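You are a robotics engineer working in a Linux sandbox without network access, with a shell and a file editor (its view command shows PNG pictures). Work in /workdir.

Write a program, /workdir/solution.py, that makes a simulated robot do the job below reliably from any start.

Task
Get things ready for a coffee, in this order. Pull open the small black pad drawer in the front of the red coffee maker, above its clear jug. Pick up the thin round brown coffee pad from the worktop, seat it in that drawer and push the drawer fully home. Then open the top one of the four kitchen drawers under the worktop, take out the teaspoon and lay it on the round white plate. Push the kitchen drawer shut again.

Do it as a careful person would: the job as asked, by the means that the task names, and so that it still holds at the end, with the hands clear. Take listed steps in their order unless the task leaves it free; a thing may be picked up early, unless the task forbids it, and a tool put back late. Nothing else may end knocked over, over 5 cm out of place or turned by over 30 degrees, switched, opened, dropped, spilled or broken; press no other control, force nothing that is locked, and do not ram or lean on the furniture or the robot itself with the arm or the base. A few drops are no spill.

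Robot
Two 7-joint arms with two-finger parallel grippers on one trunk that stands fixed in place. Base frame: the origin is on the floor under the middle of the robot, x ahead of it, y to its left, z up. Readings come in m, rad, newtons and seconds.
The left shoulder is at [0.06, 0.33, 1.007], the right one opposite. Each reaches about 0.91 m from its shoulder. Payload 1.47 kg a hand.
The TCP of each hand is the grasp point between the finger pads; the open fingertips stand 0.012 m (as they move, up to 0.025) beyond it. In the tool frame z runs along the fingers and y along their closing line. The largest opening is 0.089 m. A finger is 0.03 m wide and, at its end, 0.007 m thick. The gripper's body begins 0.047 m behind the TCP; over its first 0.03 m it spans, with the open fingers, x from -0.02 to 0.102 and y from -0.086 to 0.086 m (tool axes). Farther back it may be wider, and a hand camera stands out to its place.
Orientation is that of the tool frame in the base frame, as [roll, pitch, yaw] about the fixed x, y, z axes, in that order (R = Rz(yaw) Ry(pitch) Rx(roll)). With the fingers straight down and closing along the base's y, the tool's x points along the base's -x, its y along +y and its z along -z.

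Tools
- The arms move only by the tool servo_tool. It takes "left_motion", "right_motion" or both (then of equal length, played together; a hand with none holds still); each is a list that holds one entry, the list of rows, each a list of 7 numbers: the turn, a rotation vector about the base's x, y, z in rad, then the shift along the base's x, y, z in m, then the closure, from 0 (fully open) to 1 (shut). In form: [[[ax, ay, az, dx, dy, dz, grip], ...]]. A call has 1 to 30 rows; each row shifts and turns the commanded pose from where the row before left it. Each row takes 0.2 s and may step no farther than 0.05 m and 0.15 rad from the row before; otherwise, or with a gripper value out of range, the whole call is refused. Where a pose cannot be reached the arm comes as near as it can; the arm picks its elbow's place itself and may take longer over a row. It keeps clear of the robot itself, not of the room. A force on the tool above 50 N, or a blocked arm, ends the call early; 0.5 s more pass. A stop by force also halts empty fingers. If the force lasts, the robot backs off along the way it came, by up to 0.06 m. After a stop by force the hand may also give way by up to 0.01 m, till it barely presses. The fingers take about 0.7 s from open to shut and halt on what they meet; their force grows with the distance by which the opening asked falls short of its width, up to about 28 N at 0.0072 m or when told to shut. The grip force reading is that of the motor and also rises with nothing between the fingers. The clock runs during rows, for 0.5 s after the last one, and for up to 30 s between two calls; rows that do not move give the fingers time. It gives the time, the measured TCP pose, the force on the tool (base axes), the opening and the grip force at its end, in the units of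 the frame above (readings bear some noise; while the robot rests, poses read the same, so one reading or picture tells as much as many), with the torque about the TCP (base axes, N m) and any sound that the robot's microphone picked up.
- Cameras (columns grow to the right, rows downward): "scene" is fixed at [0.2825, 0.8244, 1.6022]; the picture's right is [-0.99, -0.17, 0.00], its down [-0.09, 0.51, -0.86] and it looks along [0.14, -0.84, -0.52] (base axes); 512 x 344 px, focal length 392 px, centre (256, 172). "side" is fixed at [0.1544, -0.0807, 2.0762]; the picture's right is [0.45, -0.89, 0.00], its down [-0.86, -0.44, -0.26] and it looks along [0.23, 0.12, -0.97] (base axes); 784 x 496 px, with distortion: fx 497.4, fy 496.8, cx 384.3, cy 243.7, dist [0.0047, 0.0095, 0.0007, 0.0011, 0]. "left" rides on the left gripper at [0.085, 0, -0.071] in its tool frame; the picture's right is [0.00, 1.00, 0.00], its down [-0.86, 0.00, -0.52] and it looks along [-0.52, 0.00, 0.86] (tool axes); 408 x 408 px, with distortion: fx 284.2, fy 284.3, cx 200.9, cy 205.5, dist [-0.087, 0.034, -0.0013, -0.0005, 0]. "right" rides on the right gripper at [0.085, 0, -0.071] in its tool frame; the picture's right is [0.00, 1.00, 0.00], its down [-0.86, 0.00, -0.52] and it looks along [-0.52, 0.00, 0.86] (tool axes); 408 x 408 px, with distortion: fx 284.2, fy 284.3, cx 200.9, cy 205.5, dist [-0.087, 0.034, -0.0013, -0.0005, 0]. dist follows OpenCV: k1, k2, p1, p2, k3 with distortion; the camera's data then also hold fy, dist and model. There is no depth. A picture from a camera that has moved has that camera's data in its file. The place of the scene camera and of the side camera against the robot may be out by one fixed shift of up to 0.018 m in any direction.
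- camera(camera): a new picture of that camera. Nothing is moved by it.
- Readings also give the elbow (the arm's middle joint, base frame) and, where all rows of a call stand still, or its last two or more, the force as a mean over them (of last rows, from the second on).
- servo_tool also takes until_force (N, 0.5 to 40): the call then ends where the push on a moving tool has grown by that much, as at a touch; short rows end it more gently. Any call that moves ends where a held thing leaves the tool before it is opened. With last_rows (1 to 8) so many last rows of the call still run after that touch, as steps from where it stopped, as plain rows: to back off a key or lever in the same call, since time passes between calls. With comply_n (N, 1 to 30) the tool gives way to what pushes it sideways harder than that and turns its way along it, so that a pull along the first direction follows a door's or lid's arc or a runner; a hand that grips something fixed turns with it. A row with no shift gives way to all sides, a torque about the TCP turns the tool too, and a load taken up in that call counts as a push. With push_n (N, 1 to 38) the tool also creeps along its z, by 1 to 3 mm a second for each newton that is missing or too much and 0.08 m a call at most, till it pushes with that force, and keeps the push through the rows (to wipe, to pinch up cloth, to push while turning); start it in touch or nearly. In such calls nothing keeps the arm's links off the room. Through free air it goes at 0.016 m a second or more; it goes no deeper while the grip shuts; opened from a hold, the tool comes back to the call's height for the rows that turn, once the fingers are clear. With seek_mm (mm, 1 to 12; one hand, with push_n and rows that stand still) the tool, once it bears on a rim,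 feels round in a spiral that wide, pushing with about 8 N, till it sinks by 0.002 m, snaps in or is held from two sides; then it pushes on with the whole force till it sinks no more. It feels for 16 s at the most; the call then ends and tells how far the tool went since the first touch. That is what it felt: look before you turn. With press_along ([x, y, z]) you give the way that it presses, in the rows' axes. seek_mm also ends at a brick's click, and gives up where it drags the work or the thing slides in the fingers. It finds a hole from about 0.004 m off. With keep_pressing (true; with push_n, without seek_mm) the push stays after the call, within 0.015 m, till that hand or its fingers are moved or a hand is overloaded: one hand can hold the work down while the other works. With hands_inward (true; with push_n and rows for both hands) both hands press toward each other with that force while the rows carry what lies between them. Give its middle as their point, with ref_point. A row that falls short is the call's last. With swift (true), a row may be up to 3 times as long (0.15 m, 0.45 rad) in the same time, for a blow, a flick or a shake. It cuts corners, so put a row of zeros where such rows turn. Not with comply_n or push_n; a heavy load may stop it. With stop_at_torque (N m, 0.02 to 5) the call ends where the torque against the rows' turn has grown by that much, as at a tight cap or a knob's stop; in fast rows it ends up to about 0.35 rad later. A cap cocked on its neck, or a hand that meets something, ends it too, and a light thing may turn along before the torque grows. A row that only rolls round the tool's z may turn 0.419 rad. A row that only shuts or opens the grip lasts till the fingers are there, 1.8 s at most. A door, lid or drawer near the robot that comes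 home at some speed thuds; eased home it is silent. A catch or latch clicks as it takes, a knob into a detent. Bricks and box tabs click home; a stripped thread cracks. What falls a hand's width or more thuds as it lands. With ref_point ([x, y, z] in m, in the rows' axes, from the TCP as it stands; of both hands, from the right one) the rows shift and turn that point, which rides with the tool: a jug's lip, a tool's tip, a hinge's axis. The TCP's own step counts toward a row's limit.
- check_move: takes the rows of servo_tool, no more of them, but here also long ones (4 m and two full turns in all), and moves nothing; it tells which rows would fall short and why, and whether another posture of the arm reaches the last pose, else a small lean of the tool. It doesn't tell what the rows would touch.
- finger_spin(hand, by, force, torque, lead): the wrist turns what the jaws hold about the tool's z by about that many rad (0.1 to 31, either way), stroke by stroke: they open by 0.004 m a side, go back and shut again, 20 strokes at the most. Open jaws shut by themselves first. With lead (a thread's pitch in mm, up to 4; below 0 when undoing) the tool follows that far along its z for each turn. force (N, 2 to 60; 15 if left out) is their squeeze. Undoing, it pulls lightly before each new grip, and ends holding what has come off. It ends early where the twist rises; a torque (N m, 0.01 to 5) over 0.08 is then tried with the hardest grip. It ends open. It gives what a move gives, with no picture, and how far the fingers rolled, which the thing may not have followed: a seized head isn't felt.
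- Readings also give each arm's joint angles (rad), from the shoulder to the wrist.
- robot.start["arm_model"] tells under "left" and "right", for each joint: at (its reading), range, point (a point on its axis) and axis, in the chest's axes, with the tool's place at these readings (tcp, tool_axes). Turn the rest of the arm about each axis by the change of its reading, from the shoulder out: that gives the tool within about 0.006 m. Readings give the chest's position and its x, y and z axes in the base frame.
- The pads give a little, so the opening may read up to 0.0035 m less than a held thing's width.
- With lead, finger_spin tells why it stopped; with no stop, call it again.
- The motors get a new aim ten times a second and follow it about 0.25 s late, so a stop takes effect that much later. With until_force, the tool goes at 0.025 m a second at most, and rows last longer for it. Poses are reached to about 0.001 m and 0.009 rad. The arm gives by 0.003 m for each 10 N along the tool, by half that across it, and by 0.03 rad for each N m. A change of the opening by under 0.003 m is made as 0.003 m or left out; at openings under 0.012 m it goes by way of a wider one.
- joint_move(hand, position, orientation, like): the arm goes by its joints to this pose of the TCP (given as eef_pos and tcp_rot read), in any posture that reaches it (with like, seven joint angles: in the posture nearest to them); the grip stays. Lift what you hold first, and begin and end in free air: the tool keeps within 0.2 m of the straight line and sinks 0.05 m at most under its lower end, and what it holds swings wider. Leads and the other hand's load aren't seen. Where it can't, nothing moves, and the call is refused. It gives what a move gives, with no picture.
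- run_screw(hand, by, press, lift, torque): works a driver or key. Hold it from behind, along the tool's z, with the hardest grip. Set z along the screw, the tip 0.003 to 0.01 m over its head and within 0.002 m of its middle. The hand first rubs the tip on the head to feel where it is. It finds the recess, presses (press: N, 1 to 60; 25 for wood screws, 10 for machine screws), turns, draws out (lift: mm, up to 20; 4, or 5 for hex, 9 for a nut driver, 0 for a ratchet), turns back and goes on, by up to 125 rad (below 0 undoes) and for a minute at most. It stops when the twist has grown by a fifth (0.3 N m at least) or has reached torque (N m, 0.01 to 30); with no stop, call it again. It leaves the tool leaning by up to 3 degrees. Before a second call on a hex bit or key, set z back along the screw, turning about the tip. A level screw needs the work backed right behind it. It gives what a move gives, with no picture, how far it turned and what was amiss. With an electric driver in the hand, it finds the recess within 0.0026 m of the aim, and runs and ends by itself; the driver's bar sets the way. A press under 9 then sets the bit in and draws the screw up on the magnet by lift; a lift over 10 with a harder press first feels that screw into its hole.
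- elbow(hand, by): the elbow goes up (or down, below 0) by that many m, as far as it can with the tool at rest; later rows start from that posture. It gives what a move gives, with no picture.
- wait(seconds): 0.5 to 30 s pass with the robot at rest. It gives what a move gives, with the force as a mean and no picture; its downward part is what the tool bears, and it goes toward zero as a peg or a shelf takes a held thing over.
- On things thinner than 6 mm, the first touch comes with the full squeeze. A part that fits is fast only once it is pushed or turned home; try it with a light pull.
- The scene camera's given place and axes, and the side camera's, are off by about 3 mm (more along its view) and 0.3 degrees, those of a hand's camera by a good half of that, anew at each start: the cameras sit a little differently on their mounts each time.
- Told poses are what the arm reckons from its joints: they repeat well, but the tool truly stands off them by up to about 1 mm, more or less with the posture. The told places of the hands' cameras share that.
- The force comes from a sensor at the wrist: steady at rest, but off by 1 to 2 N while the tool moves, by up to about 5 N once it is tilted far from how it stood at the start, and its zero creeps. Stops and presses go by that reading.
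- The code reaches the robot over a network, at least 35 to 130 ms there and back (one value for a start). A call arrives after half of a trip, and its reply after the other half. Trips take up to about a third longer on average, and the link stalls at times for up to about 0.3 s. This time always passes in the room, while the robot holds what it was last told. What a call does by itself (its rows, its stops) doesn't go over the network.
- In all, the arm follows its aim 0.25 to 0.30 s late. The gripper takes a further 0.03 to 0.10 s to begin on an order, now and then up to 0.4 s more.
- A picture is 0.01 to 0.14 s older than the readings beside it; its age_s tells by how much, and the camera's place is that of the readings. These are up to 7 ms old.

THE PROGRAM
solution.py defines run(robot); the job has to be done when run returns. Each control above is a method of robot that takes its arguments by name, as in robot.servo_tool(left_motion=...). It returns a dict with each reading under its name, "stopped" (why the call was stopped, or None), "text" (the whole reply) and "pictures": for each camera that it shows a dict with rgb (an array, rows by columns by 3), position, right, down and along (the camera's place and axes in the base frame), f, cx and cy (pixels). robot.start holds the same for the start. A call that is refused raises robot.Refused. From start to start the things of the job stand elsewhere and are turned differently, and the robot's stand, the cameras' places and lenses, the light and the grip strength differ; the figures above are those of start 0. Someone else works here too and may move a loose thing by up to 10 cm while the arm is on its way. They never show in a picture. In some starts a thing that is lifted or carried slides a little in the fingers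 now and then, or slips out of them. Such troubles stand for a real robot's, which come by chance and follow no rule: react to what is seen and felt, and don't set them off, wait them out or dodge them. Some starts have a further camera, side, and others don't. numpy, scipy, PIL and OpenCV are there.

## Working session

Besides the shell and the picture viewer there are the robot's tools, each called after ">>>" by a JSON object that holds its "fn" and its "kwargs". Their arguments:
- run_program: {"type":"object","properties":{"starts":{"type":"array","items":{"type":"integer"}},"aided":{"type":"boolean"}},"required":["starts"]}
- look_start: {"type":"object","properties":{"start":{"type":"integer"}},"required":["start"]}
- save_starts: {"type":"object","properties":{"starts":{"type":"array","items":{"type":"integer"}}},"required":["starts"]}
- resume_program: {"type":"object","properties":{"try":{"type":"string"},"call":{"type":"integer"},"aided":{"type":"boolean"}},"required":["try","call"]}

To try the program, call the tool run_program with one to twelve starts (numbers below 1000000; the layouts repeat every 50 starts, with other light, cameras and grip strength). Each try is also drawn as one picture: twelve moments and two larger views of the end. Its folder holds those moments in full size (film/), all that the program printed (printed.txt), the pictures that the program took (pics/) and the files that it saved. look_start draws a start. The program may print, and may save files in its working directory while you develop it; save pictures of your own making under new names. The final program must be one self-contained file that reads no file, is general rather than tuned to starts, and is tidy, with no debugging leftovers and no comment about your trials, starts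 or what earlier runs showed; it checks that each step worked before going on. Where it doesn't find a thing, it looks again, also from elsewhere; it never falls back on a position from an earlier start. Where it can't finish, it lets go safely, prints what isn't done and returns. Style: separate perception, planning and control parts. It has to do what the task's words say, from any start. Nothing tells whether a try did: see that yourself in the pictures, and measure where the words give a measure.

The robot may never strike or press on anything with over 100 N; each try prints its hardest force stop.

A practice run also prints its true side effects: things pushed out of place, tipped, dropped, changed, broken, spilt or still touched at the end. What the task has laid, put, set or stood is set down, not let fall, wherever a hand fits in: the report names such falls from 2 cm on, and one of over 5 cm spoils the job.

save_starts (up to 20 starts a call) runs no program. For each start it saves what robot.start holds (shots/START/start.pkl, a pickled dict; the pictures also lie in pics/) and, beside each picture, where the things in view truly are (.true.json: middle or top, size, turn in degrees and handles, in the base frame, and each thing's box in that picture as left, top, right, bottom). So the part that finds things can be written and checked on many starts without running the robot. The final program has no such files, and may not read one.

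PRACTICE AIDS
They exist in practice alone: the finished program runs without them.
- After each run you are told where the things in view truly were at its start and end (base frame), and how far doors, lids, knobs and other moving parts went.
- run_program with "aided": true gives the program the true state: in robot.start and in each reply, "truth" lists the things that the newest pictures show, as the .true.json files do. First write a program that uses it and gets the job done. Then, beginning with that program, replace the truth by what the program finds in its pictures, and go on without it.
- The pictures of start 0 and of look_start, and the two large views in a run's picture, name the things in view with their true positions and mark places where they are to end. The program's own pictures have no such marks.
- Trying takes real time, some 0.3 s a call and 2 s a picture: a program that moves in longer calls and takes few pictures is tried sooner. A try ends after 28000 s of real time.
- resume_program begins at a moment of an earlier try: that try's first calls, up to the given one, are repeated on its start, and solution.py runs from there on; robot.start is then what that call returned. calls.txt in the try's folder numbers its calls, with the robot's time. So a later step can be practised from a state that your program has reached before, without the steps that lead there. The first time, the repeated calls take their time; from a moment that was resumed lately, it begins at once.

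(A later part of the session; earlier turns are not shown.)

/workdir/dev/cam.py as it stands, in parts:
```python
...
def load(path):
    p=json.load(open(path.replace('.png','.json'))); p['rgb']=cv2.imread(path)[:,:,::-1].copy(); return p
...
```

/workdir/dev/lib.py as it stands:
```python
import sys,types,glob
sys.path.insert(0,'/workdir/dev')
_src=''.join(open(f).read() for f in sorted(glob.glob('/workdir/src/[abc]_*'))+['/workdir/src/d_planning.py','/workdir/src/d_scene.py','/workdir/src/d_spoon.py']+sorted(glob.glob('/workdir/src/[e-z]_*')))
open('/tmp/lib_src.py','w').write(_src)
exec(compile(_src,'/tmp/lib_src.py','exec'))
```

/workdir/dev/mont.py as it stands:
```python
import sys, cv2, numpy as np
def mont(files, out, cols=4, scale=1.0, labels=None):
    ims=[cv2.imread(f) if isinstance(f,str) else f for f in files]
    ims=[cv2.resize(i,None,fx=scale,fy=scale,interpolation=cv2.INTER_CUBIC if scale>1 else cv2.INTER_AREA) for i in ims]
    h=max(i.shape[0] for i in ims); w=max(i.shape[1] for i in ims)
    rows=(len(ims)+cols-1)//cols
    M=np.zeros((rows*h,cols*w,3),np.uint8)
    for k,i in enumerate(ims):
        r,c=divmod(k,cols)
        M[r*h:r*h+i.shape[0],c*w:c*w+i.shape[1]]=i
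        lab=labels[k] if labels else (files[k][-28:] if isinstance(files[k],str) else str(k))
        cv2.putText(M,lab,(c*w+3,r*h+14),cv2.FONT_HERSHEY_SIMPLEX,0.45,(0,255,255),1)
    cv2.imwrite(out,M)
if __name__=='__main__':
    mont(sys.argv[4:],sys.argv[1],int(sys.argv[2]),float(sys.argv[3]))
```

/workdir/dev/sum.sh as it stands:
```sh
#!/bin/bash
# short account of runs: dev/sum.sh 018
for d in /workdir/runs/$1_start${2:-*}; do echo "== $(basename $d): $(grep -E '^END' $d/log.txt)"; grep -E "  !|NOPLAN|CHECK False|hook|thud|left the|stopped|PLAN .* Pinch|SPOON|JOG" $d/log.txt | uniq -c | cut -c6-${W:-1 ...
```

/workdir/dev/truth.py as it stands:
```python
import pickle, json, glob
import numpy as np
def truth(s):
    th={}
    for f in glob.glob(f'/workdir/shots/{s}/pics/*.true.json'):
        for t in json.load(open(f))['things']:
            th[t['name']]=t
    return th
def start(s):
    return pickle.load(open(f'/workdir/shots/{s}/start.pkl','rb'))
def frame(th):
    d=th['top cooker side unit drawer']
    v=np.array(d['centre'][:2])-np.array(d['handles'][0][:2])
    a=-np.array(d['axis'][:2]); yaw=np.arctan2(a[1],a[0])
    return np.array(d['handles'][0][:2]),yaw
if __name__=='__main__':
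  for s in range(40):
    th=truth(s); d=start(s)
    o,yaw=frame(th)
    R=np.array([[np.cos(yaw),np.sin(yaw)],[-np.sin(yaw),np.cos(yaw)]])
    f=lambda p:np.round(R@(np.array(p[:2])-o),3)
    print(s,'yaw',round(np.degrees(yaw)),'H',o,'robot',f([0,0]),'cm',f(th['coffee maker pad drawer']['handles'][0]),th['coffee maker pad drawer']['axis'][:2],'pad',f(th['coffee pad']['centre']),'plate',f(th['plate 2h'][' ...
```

>>> {"fn": "run_program", "kwargs": {"starts": [66,72,74,77,78,56,57,59], "aided": true}}

```text
start 66: the program ran to its end; ended at 396 s after 238 calls; force stops 0; side effects: none; picture: runs/032_start66/film.png
truly, at the start (base frame, m): coffee maker pad drawer middle [0.764, -0.05, 1.09], slid to -0.0 (shut 0.0, open 0.115); coffee pad middle [0.519, 0.085, 0.915], turned 168.0 degrees; coffee basket top [0.775, -0.05, 1.083], turned -90.0 degrees; top cooker side unit drawer middle [0.725, 0.143, 0.778], slid to 0.0 (shut 0.0, open 0.475); plate 2h top [0.6, -0.22, 0.915], turned 0.0 degrees; coffee pad dish middle [0.6, 0.2, 0.922], turned -90.0 degrees
truly, at the end (base frame, m): coffee maker pad drawer middle [0.764, -0.05, 1.09], slid to 0.0 (shut 0.0, open 0.115); coffee pad middle [0.775, -0.052, 1.089], turned 168.0 degrees; top cooker side unit drawer middle [0.725, 0.143, 0.778], slid to 0.0 (shut 0.0, open 0.475); teaspoon middle [0.601, -0.21, 0.927], turned -14.0 degrees; plate 2h top [0.6, -0.22, 0.915], turned 0.0 degrees
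truly, parts that move: coffee maker pad drawer slides from 0 (shut) to 115 (open) mm: -0 at the start, -0 to 111.4 on the way, 0 at the end; top cooker side unit drawer slides from 0 (shut) to 475 (open) mm: 0 at the start, 0 to 348.8 on the way, 0 at the end; egg boiler switch turns from -10 (shut) to 10 (open) degrees: -10 at the start, -10 to -10 on the way, -10 at the end; coffee maker switch turns from -10 (shut) to 10 (open) degrees: -10 at the start, -10 to -10 on the way, -10 at the end; coffee maker socket switch turns from -10 (shut) to 10 (open) degrees: 10 at the start, 10 to 10 on the way, 10 at the end; toaster browning dial turns from 0 (shut) to 250 (open) degrees: 100 at the start, 100 to 100 on the way, 100 at the end; toaster cancel button slides from 0 (shut) to 2 (open) mm: -0 at the start, -0 to -0 on the way, -0 at the end; second cooker side unit drawer slides from 0 (shut) to 475 (open) mm: 0 at the start, 0 to 0 on the way, 0 at the end
undone []

start 72: the program ran to its end; ended at 379 s after 228 calls; force stops 0; side effects: none; picture: runs/032_start72/film.png
truly, at the start (base frame, m): coffee maker pad drawer middle [0.714, -0.1, 1.09], slid to -0.0 (shut 0.0, open 0.115); coffee pad middle [0.53, 0.027, 0.915], turned 170.0 degrees; coffee basket top [0.725, -0.1, 1.083], turned -90.0 degrees; top cooker side unit drawer middle [0.675, 0.093, 0.778], slid to 0.0 (shut 0.0, open 0.475); plate 2h top [0.512, -0.17, 0.915], turned -179.0 degrees; plate middle [0.512, -0.17, 0.921], turned -179.0 degrees; coffee pad dish middle [0.55, 0.15, 0.922], turned -90.0 degrees
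truly, at the end (base frame, m): coffee maker pad drawer middle [0.714, -0.1, 1.09], slid to 0.0 (shut 0.0, open 0.115); coffee pad middle [0.725, -0.099, 1.089], turned 170.0 degrees; top cooker side unit drawer middle [0.675, 0.093, 0.778], slid to 0.0 (shut 0.0, open 0.475); teaspoon middle [0.501, -0.171, 0.926], turned 64.0 degrees; plate 2h top [0.512, -0.17, 0.915], turned -179.0 degrees
truly, parts that move: coffee maker pad drawer slides from 0 (shut) to 115 (open) mm: -0 at the start, -0 to 110.9 on the way, 0 at the end; top cooker side unit drawer slides from 0 (shut) to 475 (open) mm: 0 at the start, 0 to 300 on the way, 0 at the end; egg boiler switch turns from -10 (shut) to 10 (open) degrees: -10 at the start, -10 to -10 on the way, -10 at the end; coffee maker switch turns from -10 (shut) to 10 (open) degrees: -10 at the start, -10 to -10 on the way, -10 at the end; coffee maker socket switch turns from -10 (shut) to 10 (open) degrees: 10 at the start, 10 to 10 on the way, 10 at the end; toaster browning dial turns from 0 (shut) to 250 (open) degrees: 100 at the start, 100 to 100 on the way, 100 at the end; toaster cancel button slides from 0 (shut) to 2 (open) mm: -0 at the start, -0 to -0 on the way, -0 at the end; second cooker side unit drawer slides from 0 (shut) to 475 (open) mm: 0 at the start, 0 to 0 on the way, 0 at the end
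undone []

start 74: the program ran to its end; ended at 383 s after 234 calls; force stops 0; side effects: none; picture: runs/032_start74/film.png
truly, at the start (base frame, m): coffee maker pad drawer middle [0.764, -0.1, 1.09], slid to -0.0 (shut 0.0, open 0.115); coffee pad middle [0.569, 0.023, 0.915], turned -34.0 degrees; coffee basket top [0.775, -0.1, 1.083], turned -90.0 degrees; top cooker side unit drawer middle [0.725, 0.093, 0.778], slid to 0.0 (shut 0.0, open 0.475); plate 2h top [0.556, -0.293, 0.915], turned 84.0 degrees; plate middle [0.556, -0.293, 0.921], turned 84.0 degrees
truly, at the end (base frame, m): coffee maker pad drawer middle [0.764, -0.1, 1.09], slid to 0.0 (shut 0.0, open 0.115); coffee pad middle [0.775, -0.102, 1.089], turned -35.0 degrees; top cooker side unit drawer middle [0.725, 0.093, 0.778], slid to 0.0 (shut 0.0, open 0.475); teaspoon middle [0.555, -0.288, 0.926], turned -59.0 degrees; plate 2h top [0.556, -0.293, 0.915], turned 84.0 degrees
truly, parts that move: coffee maker pad drawer slides from 0 (shut) to 115 (open) mm: -0 at the start, -0 to 111.6 on the way, 0 at the end; top cooker side unit drawer slides from 0 (shut) to 475 (open) mm: 0 at the start, 0 to 350.8 on the way, 0 at the end; coffee maker switch turns from -10 (shut) to 10 (open) degrees: -10 at the start, -10 to -10 on the way, -10 at the end; coffee maker socket switch turns from -10 (shut) to 10 (open) degrees: 10 at the start, 10 to 10 on the way, 10 at the end; toaster browning dial turns from 0 (shut) to 250 (open) degrees: 100 at the start, 100 to 100 on the way, 100 at the end; toaster cancel button slides from 0 (shut) to 2 (open) mm: -0 at the start, -0 to -0 on the way, -0 at the end; second cooker side unit drawer slides from 0 (shut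) to 475 (open) mm: 0 at the start, 0 to 0 on the way, 0 at the end; toaster lever slides from 0 (shut) to 76 (open) mm: -0 at the start, -0 to -0 on the way, -0 at the end
undone []

start 77: the program ran to its end; ended at 390 s after 231 calls; force stops 0; side effects: none; picture: runs/032_start77/film.png
truly, at the start (base frame, m): coffee maker pad drawer middle [0.714, -0.05, 1.09], slid to -0.0 (shut 0.0, open 0.115); coffee pad middle [0.474, 0.069, 0.915], turned 70.0 degrees; coffee basket top [0.725, -0.05, 1.083], turned -90.0 degrees; top cooker side unit drawer middle [0.675, 0.143, 0.778], slid to 0.0 (shut 0.0, open 0.475); plate 2h top [0.526, -0.144, 0.915], turned -6.0 degrees; tongs middle [0.495, -0.675, 0.925], turned 95.0 degrees; coffee pad dish middle [0.55, 0.2, 0.922], turned -90.0 degrees
truly, at the end (base frame, m): coffee maker pad drawer middle [0.713, -0.05, 1.09], slid to 0.0 (shut 0.0, open 0.115); coffee pad middle [0.724, -0.053, 1.089], turned 70.0 degrees; top cooker side unit drawer middle [0.675, 0.143, 0.778], slid to 0.0 (shut 0.0, open 0.475); teaspoon middle [0.525, -0.15, 0.926], turned 120.0 degrees; plate 2h top [0.526, -0.144, 0.915], turned -6.0 degrees
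truly, parts that move: coffee maker pad drawer slides from 0 (shut) to 115 (open) mm: -0 at the start, -0 to 111.2 on the way, 0 at the end; top cooker side unit drawer slides from 0 (shut) to 475 (open) mm: 0 at the start, 0 to 299.3 on the way, 0 at the end; egg boiler switch turns from -10 (shut) to 10 (open) degrees: -10 at the start, -10 to -10 on the way, -10 at the end; coffee maker switch turns from -10 (shut) to 10 (open) degrees: -10 at the start, -10 to -10 on the way, -10 at the end; toaster browning dial turns from 0 (shut) to 250 (open) degrees: 100 at the start, 100 to 100 on the way, 100 at the end; toaster cancel button slides from 0 (shut) to 2 (open) mm: -0 at the start, -0 to -0 on the way, -0 at the end; toaster lever slides from 0 (shut) to 76 (open) mm: -0 at the start, -0 to -0 on the way, -0 at the end; coffee maker socket switch turns from -10 (shut) to 10 (open) degrees: 10 at the start, 10 to 10 on the way, 10 at the end
undone []

start 78: the program ran to its end; ended at 352 s after 217 calls; force stops 0; side effects: none; picture: runs/032_start78/film.png
truly, at the start (base frame, m): coffee maker pad drawer middle [0.714, 0.0, 1.09], slid to -0.0 (shut 0.0, open 0.115); coffee pad middle [0.463, 0.114, 0.915], turned 134.0 degrees; coffee basket top [0.725, 0.0, 1.083], turned -90.0 degrees; top cooker side unit drawer middle [0.675, 0.193, 0.778], slid to 0.0 (shut 0.0, open 0.475); plate 2h top [0.55, -0.17, 0.915], turned 0.0 degrees; tongs middle [0.495, -0.625, 0.925], turned 95.0 degrees; coffee pad dish middle [0.55, 0.25, 0.922], turned -90.0 degrees
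truly, at the end (base frame, m): coffee maker pad drawer middle [0.713, 0.0, 1.09], slid to 0.0 (shut 0.0, open 0.115); coffee pad middle [0.723, 0.001, 1.089], turned 134.0 degrees; top cooker side unit drawer middle [0.675, 0.193, 0.778], slid to 0.0 (shut 0.0, open 0.475); teaspoon middle [0.555, -0.17, 0.926], turned 180.0 degrees; plate 2h top [0.549, -0.17, 0.915], turned 0.0 degrees
truly, parts that move: coffee maker pad drawer slides from 0 (shut) to 115 (open) mm: -0 at the start, -0 to 111 on the way, 0 at the end; top cooker side unit drawer slides from 0 (shut) to 475 (open) mm: 0 at the start, 0 to 298.7 on the way, 0 at the end; toaster lever slides from 0 (shut) to 76 (open) mm: -0 at the start, -0 to -0 on the way, -0 at the end; coffee maker switch turns from -10 (shut) to 10 (open) degrees: -10 at the start, -10 to -10 on the way, -10 at the end; toaster browning dial turns from 0 (shut) to 250 (open) degrees: 100 at the start, 100 to 100 on the way, 100 at the end; coffee maker socket switch turns from -10 (shut) to 10 (open) degrees: 10 at the start, 10 to 10 on the way, 10 at the end; second cooker side unit drawer slides from 0 (shut) to 475 (open) mm: 0 at the start, 0 to 0 on the way, 0 at the end; egg boiler switch turns from -10 (shut) to 10 (open) degrees: -10 at the start, -10 to -10 on the way, -10 at the end
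undone []

start 56: the program ran to its end; ended at 352 s after 208 calls; force stops 0; side effects: none; picture: runs/032_start56/film.png
truly, at the start (base frame, m): coffee maker pad drawer middle [0.814, -0.05, 1.09], slid to -0.0 (shut 0.0, open 0.115); coffee pad middle [0.649, 0.086, 0.915], turned -45.0 degrees; coffee basket top [0.825, -0.05, 1.083], turned -90.0 degrees; top cooker side unit drawer middle [0.775, 0.143, 0.778], slid to 0.0 (shut 0.0, open 0.475); plate 2h top [0.62, -0.138, 0.915], turned -81.0 degrees
truly, at the end (base frame, m): coffee maker pad drawer middle [0.814, -0.05, 1.09], slid to 0.0 (shut 0.0, open 0.115); coffee pad middle [0.826, -0.05, 1.089], turned -44.0 degrees; top cooker side unit drawer middle [0.775, 0.143, 0.778], slid to 0.0 (shut 0.0, open 0.475); teaspoon middle [0.623, -0.134, 0.926], turned -114.0 degrees; plate 2h top [0.62, -0.138, 0.915], turned -81.0 degrees
truly, parts that move: coffee maker pad drawer slides from 0 (shut) to 115 (open) mm: -0 at the start, -0 to 110.5 on the way, 0 at the end; top cooker side unit drawer slides from 0 (shut) to 475 (open) mm: 0 at the start, 0 to 399 on the way, 0 at the end; coffee maker switch turns from -10 (shut) to 10 (open) degrees: -10 at the start, -10 to -10 on the way, -10 at the end; toaster browning dial turns from 0 (shut) to 250 (open) degrees: 100 at the start, 100 to 100 on the way, 100 at the end; coffee maker socket switch turns from -10 (shut) to 10 (open) degrees: 10 at the start, 10 to 10 on the way, 10 at the end; toaster lever slides from 0 (shut) to 76 (open) mm: -0 at the start, -0 to -0 on the way, -0 at the end; second cooker side unit drawer slides from 0 (shut) to 475 (open) mm: 0 at the start, 0 to 0 on the way, 0 at the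 end; third cooker side unit drawer slides from 0 (shut) to 475 (open) mm: 0 at the start, 0 to 0 on the way, 0 at the end
undone []

start 57: the program ran to its end; ended at 1109 s after 668 calls; force stops 0; side effects: plateh was pushed out of place; picture: runs/032_start57/film.png
truly, at the start (base frame, m): coffee maker pad drawer middle [0.814, 0.0, 1.09], slid to -0.0 (shut 0.0, open 0.115); coffee pad middle [0.687, 0.125, 0.915], turned 51.0 degrees; coffee basket top [0.825, 0.0, 1.083], turned -90.0 degrees; top cooker side unit drawer middle [0.775, 0.193, 0.778], slid to 0.0 (shut 0.0, open 0.475); plate 2h top [0.615, -0.104, 0.915], turned -171.0 degrees
truly, at the end (base frame, m): coffee maker pad drawer middle [0.813, 0.0, 1.09], slid to 0.0 (shut 0.0, open 0.115); coffee pad middle [0.824, 0.006, 1.089], turned 27.0 degrees; top cooker side unit drawer middle [0.775, 0.193, 0.778], slid to 0.0 (shut 0.0, open 0.475); teaspoon middle [0.608, -0.102, 0.917], turned -16.0 degrees; plate 2h top [0.631, -0.22, 0.915], turned 160.0 degrees
truly, parts that move: coffee maker pad drawer slides from 0 (shut) to 115 (open) mm: -0 at the start, -0 to 111.7 on the way, 0 at the end; top cooker side unit drawer slides from 0 (shut) to 475 (open) mm: 0 at the start, 0 to 399.6 on the way, 0 at the end; coffee maker switch turns from -10 (shut) to 10 (open) degrees: -10 at the start, -10 to -10 on the way, -10 at the end; coffee maker socket switch turns from -10 (shut) to 10 (open) degrees: 10 at the start, 10 to 10 on the way, 10 at the end; toaster browning dial turns from 0 (shut) to 250 (open) degrees: 100 at the start, 100 to 100 on the way, 100 at the end; toaster lever slides from 0 (shut) to 76 (open) mm: -0 at the start, -0 to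 -0 on the way, -0 at the end; second cooker side unit drawer slides from 0 (shut) to 475 (open) mm: 0 at the start, 0 to 0 on the way, 0 at the end; third cooker side unit drawer slides from 0 (shut) to 475 (open) mm: 0 at the start, 0 to 0 on the way, 0 at the end
Trying to lay the teaspoon on the plate: the teaspoon did not come up.
Trying to lay the teaspoon on the plate: the fingers missed the teaspoon.
undone ['lay the teaspoon on the plate']

start 59: the program ran to its end; ended at 335 s after 208 calls; force stops 0; side effects: none; picture: runs/032_start59/film.png
truly, at the start (base frame, m): coffee maker pad drawer middle [0.814, -0.1, 1.09], slid to -0.0 (shut 0.0, open 0.115); coffee pad middle [0.604, 0.04, 0.915], turned 12.0 degrees; coffee basket top [0.825, -0.1, 1.083], turned -90.0 degrees; top cooker side unit drawer middle [0.775, 0.093, 0.778], slid to 0.0 (shut 0.0, open 0.475); plate 2h top [0.65, -0.27, 0.915], turned 0.0 degrees
truly, at the end (base frame, m): coffee maker pad drawer middle [0.813, -0.099, 1.09], slid to 0.0 (shut 0.0, open 0.115); coffee pad middle [0.824, -0.098, 1.089], turned 10.0 degrees; top cooker side unit drawer middle [0.775, 0.093, 0.778], slid to 0.0 (shut 0.0, open 0.475); teaspoon middle [0.646, -0.266, 0.927], turned 126.0 degrees; plate 2h top [0.648, -0.27, 0.915], turned 0.0 degrees
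truly, parts that move: coffee maker pad drawer slides from 0 (shut) to 115 (open) mm: -0 at the start, -0 to 108.5 on the way, 0 at the end; top cooker side unit drawer slides from 0 (shut) to 475 (open) mm: 0 at the start, 0 to 397.3 on the way, 0 at the end; toaster lever slides from 0 (shut) to 76 (open) mm: -0 at the start, -0 to -0 on the way, -0 at the end; toaster browning dial turns from 0 (shut) to 250 (open) degrees: 100 at the start, 100 to 100 on the way, 100 at the end; coffee maker switch turns from -10 (shut) to 10 (open) degrees: -10 at the start, -10 to -10 on the way, -10 at the end; coffee maker socket switch turns from -10 (shut) to 10 (open) degrees: 10 at the start, 10 to 10 on the way, 10 at the end; second cooker side unit drawer slides from 0 (shut) to 475 (open) mm: 0 at the start, 0 to 0 on the way, 0 at the end; third cooker side unit drawer slides from 0 (shut) to 475 (open) mm: 0 at the start, 0 to 0 on the way, 0 at the end
undone []
```

```bash
cd /workdir; dev/sum.sh 032 | cut -c1-140; grep -n "STEP lay the teaspoon on the plate 1 " runs/032_start57/log.txt; awk '/STEP lay the teaspoon on the plate 1 /{f=1} f{print}' runs/032_start57/log.txt | cut -c1-150 | head -70
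```

```text
== 032_start56: END [] cpu 41
 1   SPOON err ([2, 1, -7], 1) spoon [-143, -159, -30] yaw -115 tilt 0 out 401
 1   PLAN right Pinch [-0.012, 0.0, 0.0, 0.0, 0.0] 0.0 free 48 cpu 36
== 032_start57: END ['lay the teaspoon on the plate'] cpu 172
 1   SPOON err ([1, 1, -8], -1) spoon [-178, 74, -29] yaw 47 tilt 0 out 400
 1   PLAN right Pinch [-0.012, 0.0, 0.0, 3.142, 0.0] 0.0 free 48 cpu 38
 1      ascend r t 259.5 p [341, 261, 891] F [-0.4, -0.5, 0.4] w 0.0 stopped in row 22 (right hand): the held thing left the tool;
 1 CHECK False
 1   SPOON err ([1, 1, -8], 0) spoon [-207, 45, -29] yaw 44 tilt 0 out 400
 1   PLAN right Pinch [-0.012, 0.0, 0.0, 0.0, 0.0] 0.31 free 36 cpu 55
 1 CHECK False
 1   SPOON err ([92, -15, -7], 155) spoon [80, -296, 121] yaw -16 tilt 3 out 400
 1   PLAN right Pinch [-0.012, -0.524, 0.0, 0.0, 0.0] 1.12 free 11 cpu 61
 1 CHECK False
 1   SPOON err None spoon [80, -296, 121] yaw -16 tilt 3 out 400
 1   JOG 100 out 400
 1 CHECK False
 1   JOG 100 out 399
 1 CHECK False
 1   SPOON err None spoon [80, -296, 121] yaw -16 tilt 3 out 399
 1   JOG 100 out 398
 1 CHECK False
 1   JOG 100 out 398
 1 CHECK False
 1   SPOON err None spoon [80, -296, 121] yaw -16 tilt 3 out 398
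 1   JOG 100 out 397
 1 CHECK False
 1   JOG 100 out 397
 1 CHECK False
 1   JOG 100 out 397
 1 CHECK False
 1   SPOON err None spoon [80, -296, 121] yaw -16 tilt 3 out 397
 1   JOG 100 out 397
 1 CHECK False
 1   SPOON err None spoon [80, -296, 121] yaw -16 tilt 3 out 397
 1   JOG 100 out 397
 1 CHECK False
      1 Trying to lay the teaspoon on the plate: the teaspoon did not come up.
      1 Trying to lay the teaspoon on the plate: the fingers missed the teaspoon.
== 032_start59: END [] cpu 43
 1   SPOON err ([0, 0, -6], -1) spoon [-144, -153, -31] yaw 127 tilt 0 out 400
 1   PLAN right Pinch [-0.012, 0.0, 0.0, 3.142, 0.0] 0.0 free 45 cpu 36
== 032_start66: END [] cpu 47
 1      slide_home r t 100.6 p [689, -50, 1100] F [-0.5, -0.6, -0.4] w 0.0401 FELT heard: thud
 1   SPOON err ([6, 1, -11], 3) spoon [46, 70, -26] yaw -28 tilt 0 out 353
 1   JOG 152 out 352
 1 CHECK False
 1   SPOON err ([2, 0, -11], -2) spoon [-114, 66, -26] yaw -23 tilt 18 out 352
 1   PLAN right Pinch [-0.012, 0.0, 0.0, 0.0, 0.0] 0.0 free 48 cpu 40
== 032_start72: END [] cpu 43
 1   SPOON err ([2, 1, -8], -2) spoon [25, -63, -29] yaw 59 tilt 0 out 299
 1   JOG 115 out 299
 1 CHECK False
 1   SPOON err ([2, -1, -8], -3) spoon [-63, -60, -29] yaw 58 tilt 18 out 299
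 1   PLAN left Pinch [-0.012, 0.0, 0.0, 0.0, 0.0] 0.0 free 21 cpu 37
== 032_start74: END [] cpu 47
 1      slide_home r t 96.4 p [688, -100, 1100] F [-0.9, 1.7, -0.3] w 0.04 FELT heard: thud
 1   SPOON err ([5, 5, -10], 2) spoon [30, -173, -27] yaw -65 tilt 5 out 353
 1   JOG 137 out 353
 1 CHECK False
 1   SPOON err ([4, 4, -10], 3) spoon [-63, -174, -27] yaw -69 tilt 13 out 353
 1   PLAN right Pinch [-0.012, 0.262, 0.0, 0.0, 0.0] 0.26 free 20 cpu 40
== 032_start77: END [] cpu 48
 1   SPOON err ([3, 2, -8], 0) spoon [-26, 92, -29] yaw 107 tilt 0 out 299
 1   JOG 62 out 298
 1 CHECK False
 1   SPOON err ([2, 2, -8], -1) spoon [-85, 85, -29] yaw 118 tilt 18 out 298
 1   PLAN right Pinch [-0.012, 0.0, 0.0, 3.142, 0.0] 0.0 free 26 cpu 41
== 032_start78: END [] cpu 36
 1   SPOON err ([2, -1, -8], 1) spoon [-53, 41, -29] yaw -161 tilt 0 out 299
 1   PLAN right Pinch [-0.012, -0.524, 0.0, 3.142, 0.0] 0.63 free 29 cpu 29
68:STEP lay the teaspoon on the plate 1 t 189.0
STEP lay the teaspoon on the plate 1 t 189.0
     set_width r t 192.9 p [499, -102, 1089] F [0.2, 0.2, -0.2] w 0.0888 
   view 15_plate.pkl right
  PLATE err [1, 3, 0] None
   view 16_spoonindrawer.pkl right
   view 17_spoonindrawer.pkl left
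   view 18_spoonnear.pkl left
  SPOON err ([1, 1, -8], -1) spoon [-178, 74, -29] yaw 47 tilt 0 out 400
     set_width r t 242.0 p [341, 261, 975] F [-0.4, -0.3, 0.4] w 0.0255 
  PLAN right Pinch [-0.012, 0.0, 0.0, 3.142, 0.0] 0.0 free 48 cpu 38
     descend r t 251.2 p [341, 260, 799] F [-0.3, -0.3, 0.4] w 0.0255 
     feel r t 253.6 p [341, 261, 784] F [-0.4, -0.3, 0.3] w 0.0255 FELT
     set_width r t 254.8 p [341, 261, 784] F [-0.6, -0.2, 0.3] w 0.0076 
     ascend r t 259.5 p [341, 261, 891] F [-0.4, -0.5, 0.4] w 0.0 stopped in row 22 (right hand): the held thing left the tool; the commanded pose is 
     set_width r t 260.5 p [341, 261, 891] F [-0.3, -0.3, 0.3] w 0.026 
     ascend r t 264.7 p [341, 261, 975] F [-0.3, -0.2, 0.0] w 0.026 
CHECK False
STEP lay the teaspoon on the plate 2 t 264.7
     set_width r t 271.2 p [569, -102, 1117] F [-0.2, -0.4, 0.5] w 0.0888 
   view 19_plate.pkl right
  PLATE err [-1, 0, 0] None
   view 20_spoonnear.pkl right
  SPOON err ([1, 1, -8], 0) spoon [-207, 45, -29] yaw 44 tilt 0 out 400
     set_width r t 294.2 p [312, 232, 975] F [-0.1, -0.2, 0.2] w 0.0255 
  PLAN right Pinch [-0.012, 0.0, 0.0, 0.0, 0.0] 0.31 free 36 cpu 55
     descend r t 303.4 p [311, 231, 799] F [-0.2, -0.6, 0.3] w 0.0255 
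     feel r t 305.8 p [311, 232, 784] F [-0.4, -0.3, 0.4] w 0.0255 FELT
     set_width r t 307.0 p [311, 232, 784] F [-0.3, -0.4, 0.4] w 0.0076 
     ascend r t 315.9 p [311, 232, 976] F [-0.4, -0.2, -0.1] w 0.0076 
     carry_spoon r t 320.3 p [603, -100, 974] F [-0.6, 0.4, 0.1] w 0.0071 
   view 21_platebelow.pkl right
  PLATEBELOW err [-13, 119, 0] 21
     feel r t 325.3 p [603, -100, 936] F [-0.4, -0.5, 0.6] w 0.0071 FELT
     set_width r t 326.5 p [603, -100, 936] F [-0.2, -0.5, 0.0] w 0.026 
     set_width r t 330.2 p [567, -104, 1117] F [-0.4, -0.4, -0.1] w 0.0888 
   view 22_plate.pkl right
  PLATE err [0, 1, 0] None
CHECK False
STEP lay the teaspoon on the plate 3 t 331.0
   view 23_plate.pkl right
  PLATE err [-2, 1, 0] None
   view 24_spoonnear.pkl right
  SPOON err ([92, -15, -7], 155) spoon [80, -296, 121] yaw -16 tilt 3 out 400
     set_width r t 351.4 p [698, -146, 984] F [-0.5, 0.5, -0.1] w 0.0255 
  PLAN right Pinch [-0.012, -0.524, 0.0, 0.0, 0.0] 1.12 free 11 cpu 61
     descend r t 353.5 p [698, -147, 963] F [-0.7, 0.6, -0.2] w 0.0255 
     feel r t 355.0 p [699, -147, 959] F [-0.9, -0.1, 0.5] w 0.0255 FELT
     set_width r t 356.1 p [699, -146, 960] F [-0.7, 0.0, 2.5] w 0.0 
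     set_width r t 357.1 p [700, -146, 959] F [-0.4, 0.6, 0.0] w 0.026 
     ascend r t 358.9 p [698, -147, 984] F [-0.4, 0.2, 0.0] w 0.026 
     set_width r t 363.6 p [512, -223, 1089] F [0.2, 0.0, -0.1] w 0.0888 
   view 25_plate.pkl right
  PLATE err [1, 3, 0] None
CHECK False
STEP lay the teaspoon on the plate 4 t 364.4
   view 26_plate.pkl right
  PLATE err [1, 4, 0] None
   view 27_spoonnear.pkl right
  SPOON err None spoon [80, -296, 121] yaw -16 tilt 3 out 400
   view 28_spoonindrawer.pkl right
   view 29_spoonindrawer.pkl left
   view 30_spoonindrawer.pkl left
   view 31_spoonindrawer.pkl right
     set_width r t 415.6 p [178, 73, 954] F [-0.8, -0.6, -0.1] w 0.0449 
     slide r t 420.2 p [177, 74, 874] F [-0.3, -0.5, 0.1] w 0.0449 
     set_width r t 421.4 p [178, 74, 874] F [0.6, -1.1, -0.1] w 0.0179 
     clamp r t 422.2 p [177, 74, 874] F [-0.1, -0.9, 0.1] w 0.0179 
     slide r t 425.6 p [274, 74, 874] F [-0.2, 2.1, -0.1] w 0.0179 
     jog r t 431.2 p [273, 74, 873] F [-1.7, -2.1, -0.3] w 0.0179 
     jog r t 434.6 p [178, 74, 873] F [0.8, -5.7, -0.2] w 0.0179 
```

View /workdir/runs/032_start57/film.png

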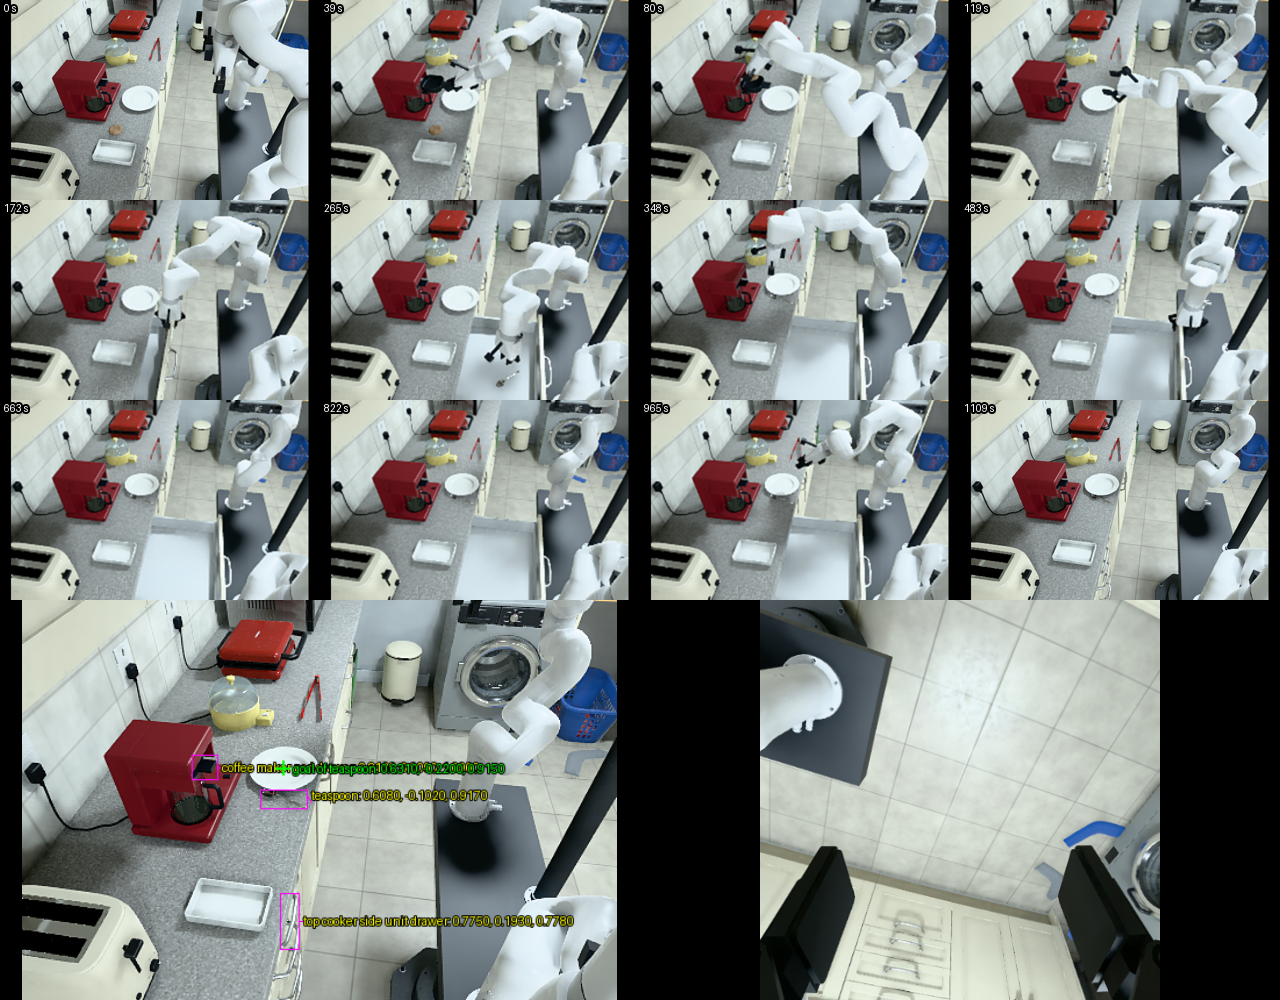

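```bash
cd /workdir; cat dev/data.py | head -60; grep -h PLATEBELOW runs/03[12]*/log.txt; python3 - <<'E'
import pickle,cv2,numpy as np,glob
ims=[]
for f in sorted(glob.glob('runs/032_start57/*.pkl'))[17:25]:
    q,T,r,cam,names=pickle.load(open(f,'rb'))
    T={x['name']:x for x in T}
    print(f[-22:],cam,r['t'],'plate' ,T['plate 2h']['top'],'plate 2h' in names, 'spoon',T['teaspoon']['centre'],T['teaspoon']['tilt'],'teaspoon' in names)
    ims.append(cv2.imdecode(q['rgb'],1)[...,::-1])
cv2.imwrite('view/a.png',np.vstack([np.hstack(ims[:4]),np.hstack(ims[4:8])]))
E
ls runs/032_start57 | head -8;  ls runs/032_start57/film; sed -n 1,400p runs/032_start57/calls.txt | awk '$0 ~ /(2[6-9][0-9]|3[0-3][0-9])\.[0-9] s/' | cut -c1-200 | head -60
```

```text
import sys,glob,time; sys.path.insert(0,'/workdir/dev')
import numpy as np; np.set_printoptions(linewidth=200,suppress=True)
from lib import *
import truth as TR, pk
from mont import mont
def mkview(p,rd,cam):
    if cam in HANDS: v=View(p,Pose(np.array(rd[cam+'_eef_pos']),Rotation.from_euler('xyz',rd[cam+'_tcp_rot']).as_matrix()),rd[cam+'_width'])
    else: v=View(p)
    v.rgb=p['rgb']; v.cam=cam; v.rd=rd; return v
def startviews(n):
    st=TR.start(n); return {c:mkview(p,st,c) for c,p in st['pictures'].items()}
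def loadv(f):
    p,T,rd=pk.load(f); v=mkview(p,rd,p['camera']); v.T=T; v.f=f; v.saw=p['seen']; v.n=int(f.split('start')[1].split('/')[0]); return v
def files(tag,runs='0[01][0-9]'):
    return sorted(f for f in glob.glob(f'/workdir/runs/{runs}_start*/*_{tag}.pkl') if int(f.split('runs/')[1][:3])>=9)
def truescene(n,T=None):
    T=T or TR.truth(n); d=TR.truth(n)['top cooker side unit drawer']; yaw=bearing(-np.array(d['axis'])); H=Frame(np.array(d['handles'][0]),yaw)
    b=T['coffee maker pad drawer']; my=bearing(-np.array(b['axis']))
    sc=Scene(H.moved((0.002,0,0.114)),Frame(np.array(b['handles'][0]),my).moved((0.073+b['now'],0,-0.185)),H)
    sc.basket_out=b['now']; sc.drawer_out=T['top cooker side unit drawer']['now']; return sc
def bgr(v): return v.rgb[:,:,::-1].copy()
def dots(im,v,pts,col=(0,255,0)):
    for u in v.project(np.asarray(pts,float).reshape(-1,3)):
        if abs(u).max()<2000: cv2.circle(im,(int(round(u[0])),int(round(u[1]))),0,col,-1)
    return im
def grey(a,lo,hi): return cv2.cvtColor(np.clip((a-lo)/(hi-lo)*255,0,255).astype(np.uint8),cv2.COLOR_GRAY2BGR)
  PLATEBELOW err [-1, 1, -1] 95
  PLATEBELOW err [-7, -16, 3] 91
  PLATEBELOW err [-6, -4, -2] 12
  PLATEBELOW err [3, 2, 1] 8
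  PLATEBELOW err [-1, 0, 1] 0
  PLATEBELOW err [-13, 119, 0] 21
  PLATEBELOW err [-2, 5, 2] 1
  PLATEBELOW err [-1, 2, -3] 18
  PLATEBELOW err [-1, 3, 0] 22
  PLATEBELOW err [1, 3, -2] 15
  PLATEBELOW err [2, 8, 0] 16
  PLATEBELOW err [-13, 7, 0] 3
art57/18_spoonnear.pkl left 214.7 plate [0.615, -0.104, 0.915] True spoon [0.349, 0.268, 0.767] 0 True
2_start57/19_plate.pkl right 271.9 plate [0.615, -0.104, 0.915] True spoon [0.32, 0.239, 0.767] 0 True
art57/20_spoonnear.pkl right 275.8 plate [0.615, -0.104, 0.915] True spoon [0.32, 0.239, 0.767] 0 True
rt57/21_platebelow.pkl right 320.3 plate [0.627, -0.223, 0.915] True spoon [0.607, -0.102, 0.948] 21 True
2_start57/22_plate.pkl right 331.0 plate [0.627, -0.224, 0.915] True spoon [0.608, -0.102, 0.917] 3 True
2_start57/23_plate.pkl right 336.3 plate [0.627, -0.224, 0.915] True spoon [0.608, -0.102, 0.917] 3 True
art57/24_spoonnear.pkl right 339.9 plate [0.627, -0.224, 0.915] True spoon [0.608, -0.102, 0.917] 3 True
2_start57/25_plate.pkl right 364.4 plate [0.631, -0.22, 0.915] True spoon [0.608, -0.102, 0.917] 3 True
01_worktop.pkl
02_worktop.pkl
03_worktop.pkl
04_worktop.pkl
05_maker.pkl
06_maker.pkl
07_basket.pkl
08_pad.pkl
00_0s.png
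01_39s.png
02_80s.png
03_119s.png
04_172s.png
05_265s.png
06_348s.png
07_483s.png
08_663s.png
09_822s.png
10_965s.png
11_1109s.png
161 260.5 s servo_tool
162 264.7 s servo_tool
163 267.2 s joint_move
164 269.7 s joint_move
165 269.8 s check_move
166 271.2 s servo_tool
167 271.9 s servo_tool
168 272.0 s camera
169 274.9 s joint_move
170 275.0 s check_move
171 275.8 s servo_tool
172 275.8 s camera
173 293.0 s joint_move
174 293.0 s check_move
175 294.2 s servo_tool
176 295.0 s servo_tool
177 301.6 s servo_tool
178 303.4 s servo_tool
179 305.8 s servo_tool
180 307.0 s servo_tool
181 313.6 s servo_tool
182 315.9 s servo_tool
183 320.3 s servo_tool
184 320.4 s camera
185 325.3 s servo_tool
186 326.5 s servo_tool
187 327.5 s servo_tool
188 329.0 s joint_move
189 329.1 s check_move
190 330.2 s servo_tool
191 331.0 s servo_tool
192 331.1 s camera
193 334.6 s joint_move
194 334.7 s check_move
195 336.3 s servo_tool
196 336.3 s camera
197 339.1 s joint_move
198 339.2 s check_move
199 339.9 s servo_tool
```

View /workdir/view/a.png

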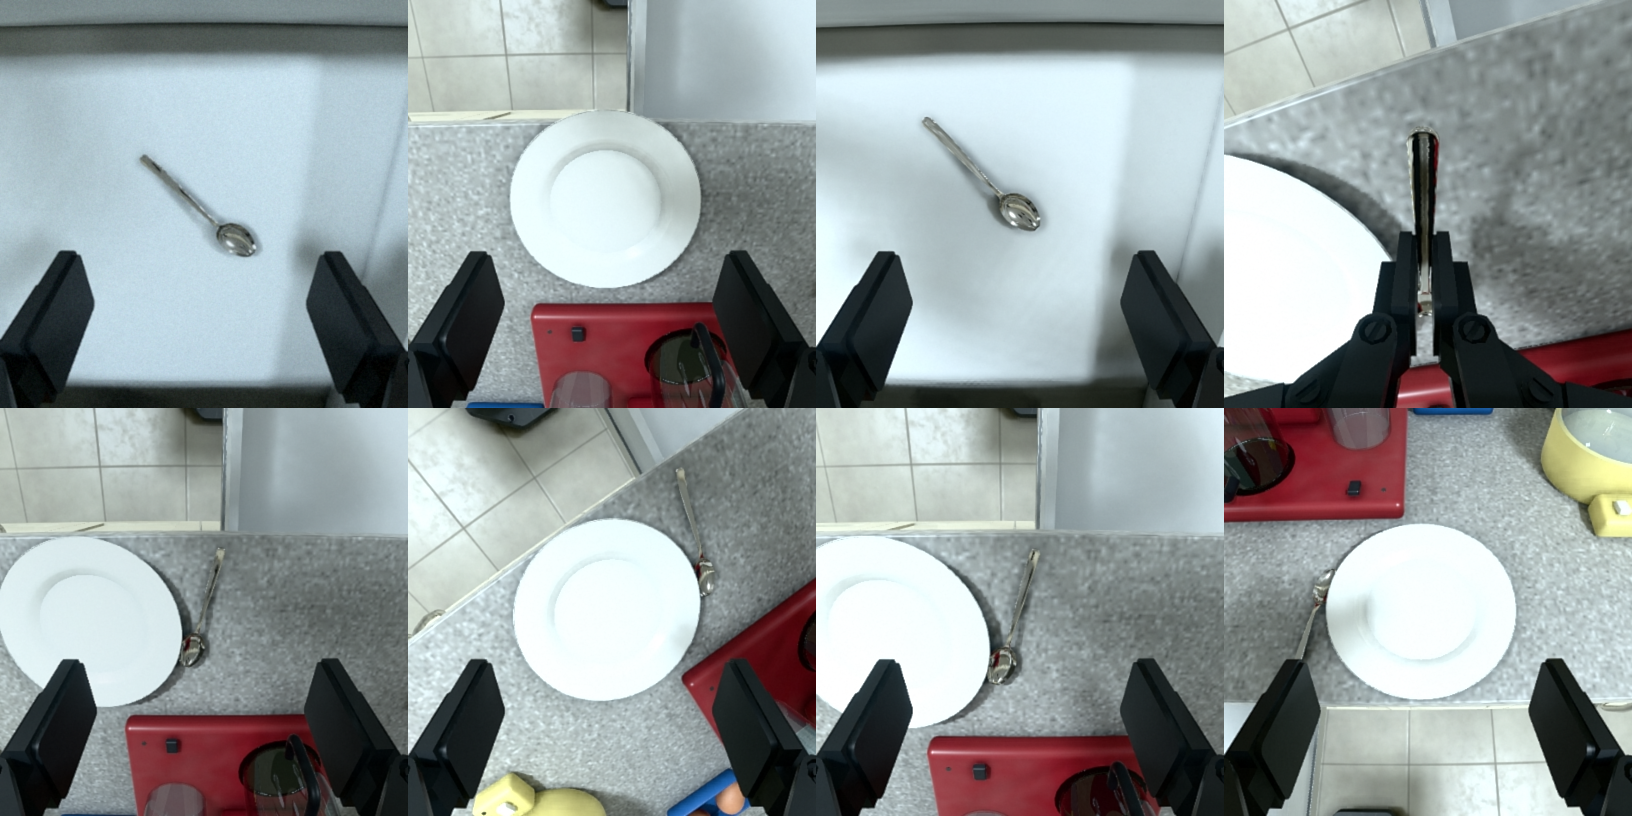

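```bash
cd /workdir; sed -n 1,52p runs/032_start57/log.txt | cut -c1-130 | grep -v "view " | sed -n 10,45p; echo; for s in 66 74; do awk '/STEP push the pad drawer home 1/{f=1} /STEP open the top/{f=0} f{print}' runs/032_start$s/log.txt | grep -v "view "| cut -c1-130; done; grep -h "MAKER err" runs/03[12]*/log.txt | grep -v "pad None" | cut -c1-120
```

```text
  MAKER err [0, 4, 0] 0.4 out 110 true 112 pad [-76, 84, 173] truepad [-26, 125, -168] 0
CHECK True
STEP seat the coffee pad in its drawer 1 t 44.3
  PAD err [1, 3, -5] at [161, 87, 0]
     set_width l t 66.6 p [687, 128, 981] F [0.3, -0.2, -0.4] w 0.0821 
  PLAN left pad 0.83
  PADAHEAD err [1, 2, -5]
     feel l t 71.5 p [687, 127, 931] F [-0.4, 0.4, 1.3] w 0.0821 FELT
     set_width l t 74.4 p [687, 127, 936] F [0.4, 0.0, -0.2] w 0.0651 
     seat_pad l t 75.8 p [686, 128, 981] F [0.4, -0.2, -0.4] w 0.0651 
     seat_pad l t 79.6 p [715, 4, 1156] F [0.2, 0.0, 0.0] w 0.0649 
     feel l t 82.8 p [714, 4, 1123] F [0.3, -0.2, -0.3] w 0.0649 
     set_width l t 83.7 p [714, 3, 1123] F [0.4, -0.6, -0.1] w 0.0731 
     set_width l t 84.7 p [714, 3, 1123] F [0.5, -0.2, 0.0] w 0.0639 
     set_width l t 90.5 p [611, 3, 1184] F [0.8, -0.3, -0.5] w 0.0888 
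  MAKER err [0, 3, 0] 0.4 out 110 true 112 pad [-1, 5, 173] truepad [-1, 6, 6] 0
CHECK True
STEP push the pad drawer home 1 t 91.2
     set_width l t 93.8 p [566, 1, 1136] F [0.8, -0.3, -0.5] w 0.0621 
     slide l t 98.0 p [627, 2, 1101] F [0.6, -0.4, -0.4] w 0.0621 
     set_width l t 99.7 p [627, 1, 1102] F [0.2, -2.1, 1.0] w 0.04 
     clamp l t 100.5 p [627, 1, 1102] F [-0.7, -0.9, 0.7] w 0.04 
     slide_home l t 105.1 p [724, 1, 1102] F [-0.4, -1.9, -0.5] w 0.04 
     slide_home l t 109.1 p [739, 1, 1102] F [0.9, -1.9, -0.6] w 0.04 FELT
     slide_home l t 110.4 p [739, 0, 1102] F [-6.3, 1.0, -0.4] w 0.04 
     set_width l t 112.3 p [739, 0, 1102] F [0.5, -0.4, -0.5] w 0.0623 
     set_width l t 116.1 p [530, -59, 1164] F [1.1, -0.4, -0.6] w 0.0888 
  MAKER err [-2, 2, 3] -0.1 out 0 true 0 pad None truepad [-1, 5, 6] 0
CHECK True
STEP open the top kitchen drawer 1 t 119.5

STEP push the pad drawer home 1 t 82.2
     set_width r t 84.8 p [517, -51, 1136] F [0.5, -1.2, -0.4] w 0.0619 
     slide r t 89.0 p [578, -51, 1100] F [0.6, -1.0, -0.3] w 0.0619 
     set_width r t 90.3 p [577, -51, 1100] F [0.0, -0.4, -0.3] w 0.0401 
     clamp r t 91.1 p [577, -51, 1100] F [0.7, -1.7, -0.4] w 0.0401 
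     slide_home r t 95.5 p [670, -50, 1101] F [-2.0, -1.6, -0.3] w 0.0401 
     slide_home r t 100.6 p [689, -50, 1100] F [-0.5, -0.6, -0.4] w 0.0401 FELT heard: thud
     slide_home r t 102.0 p [690, -50, 1100] F [-6.5, -1.5, -0.2] w 0.0401 
     set_width r t 103.5 p [690, -50, 1100] F [0.4, -1.1, -0.2] w 0.0626 
     set_width r t 107.6 p [476, -110, 1163] F [0.8, -1.4, -0.4] w 0.0887 
  MAKER err [-1, -1, 4] 0.2 out 0 true 0 pad None truepad [0, -2, 6] 0
CHECK True
STEP push the pad drawer home 1 t 78.3
     set_width r t 80.8 p [515, -100, 1137] F [0.0, 1.0, -0.2] w 0.0616 
     slide r t 84.9 p [576, -100, 1101] F [-0.2, 1.4, -0.2] w 0.0616 
     set_width r t 86.6 p [576, -100, 1101] F [-1.3, 2.6, -0.4] w 0.04 
     clamp r t 87.4 p [576, -100, 1101] F [0.4, 2.7, -0.3] w 0.04 
     slide_home r t 91.8 p [670, -100, 1101] F [-1.6, 1.3, -0.4] w 0.04 
     slide_home r t 96.4 p [688, -100, 1100] F [-0.9, 1.7, -0.3] w 0.04 FELT heard: thud
     slide_home r t 97.8 p [688, -100, 1100] F [-7.9, 0.4, -0.4] w 0.04 
     set_width r t 99.6 p [688, -100, 1101] F [-0.3, 1.2, -0.2] w 0.0624 
     set_width r t 104.9 p [476, -159, 1164] F [-0.3, 1.3, -0.2] w 0.0888 
  MAKER err [-3, 0, 2] -0.2 out 0 true 0 pad None truepad [0, -2, 6] 0
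CHECK True
  MAKER err [0, -2, 0] -0.6 out 111 true 111 pad [2, 1, 173] truepad [1, 2, 6] 0
  MAKER err [-1, 3, 1] 0.4 out 111 true 111 pad [2, 1, 173] truepad [1, 1, 6] 0
  MAKER err [-2, -1, 4] -0.2 out 110 true 111 pad [70, 81, 173] truepad [-81, 112, -168] 0
  MAKER err [-2, -1, 4] -0.2 out 110 true 111 pad [0, 0, 173] truepad [-2, -1, 6] 0
  MAKER err [0, -1, 1] -0.4 out 111 true 111 pad [1, 0, 173] truepad [0, 0, 6] 0
  MAKER err [0, 0, 2] 0.2 out 109 true 110 pad [3, -1, 173] truepad [2, -1, 6] 0
  MAKER err [0, 4, 0] 0.4 out 110 true 112 pad [-76, 84, 173] truepad [-26, 125, -168] 0
  MAKER err [0, 3, 0] 0.4 out 110 true 112 pad [-1, 5, 173] truepad [-1, 6, 6] 0
  MAKER err [0, 4, -1] 0.8 out 109 true 108 pad [0, 0, 173] truepad [-1, 2, 6] 0
  MAKER err [-4, -1, 1] 0.0 out 106 true 111 pad [2, -2, 173] truepad [-1, -2, 6] 0
  MAKER err [-1, 0, 0] -0.1 out 109 true 111 pad [2, 1, 173] truepad [-1, 1, 6] 0
  MAKER err [-4, -1, 1] -0.1 out 107 true 112 pad [1, -2, 173] truepad [0, -2, 6] 0
  MAKER err [-2, -1, 0] 0.1 out 112 true 111 pad [2, -2, 173] truepad [0, -3, 6] 0
  MAKER err [-3, 0, 2] 0.3 out 112 true 111 pad [1, 0, 173] truepad [-2, -1, 6] 0
```

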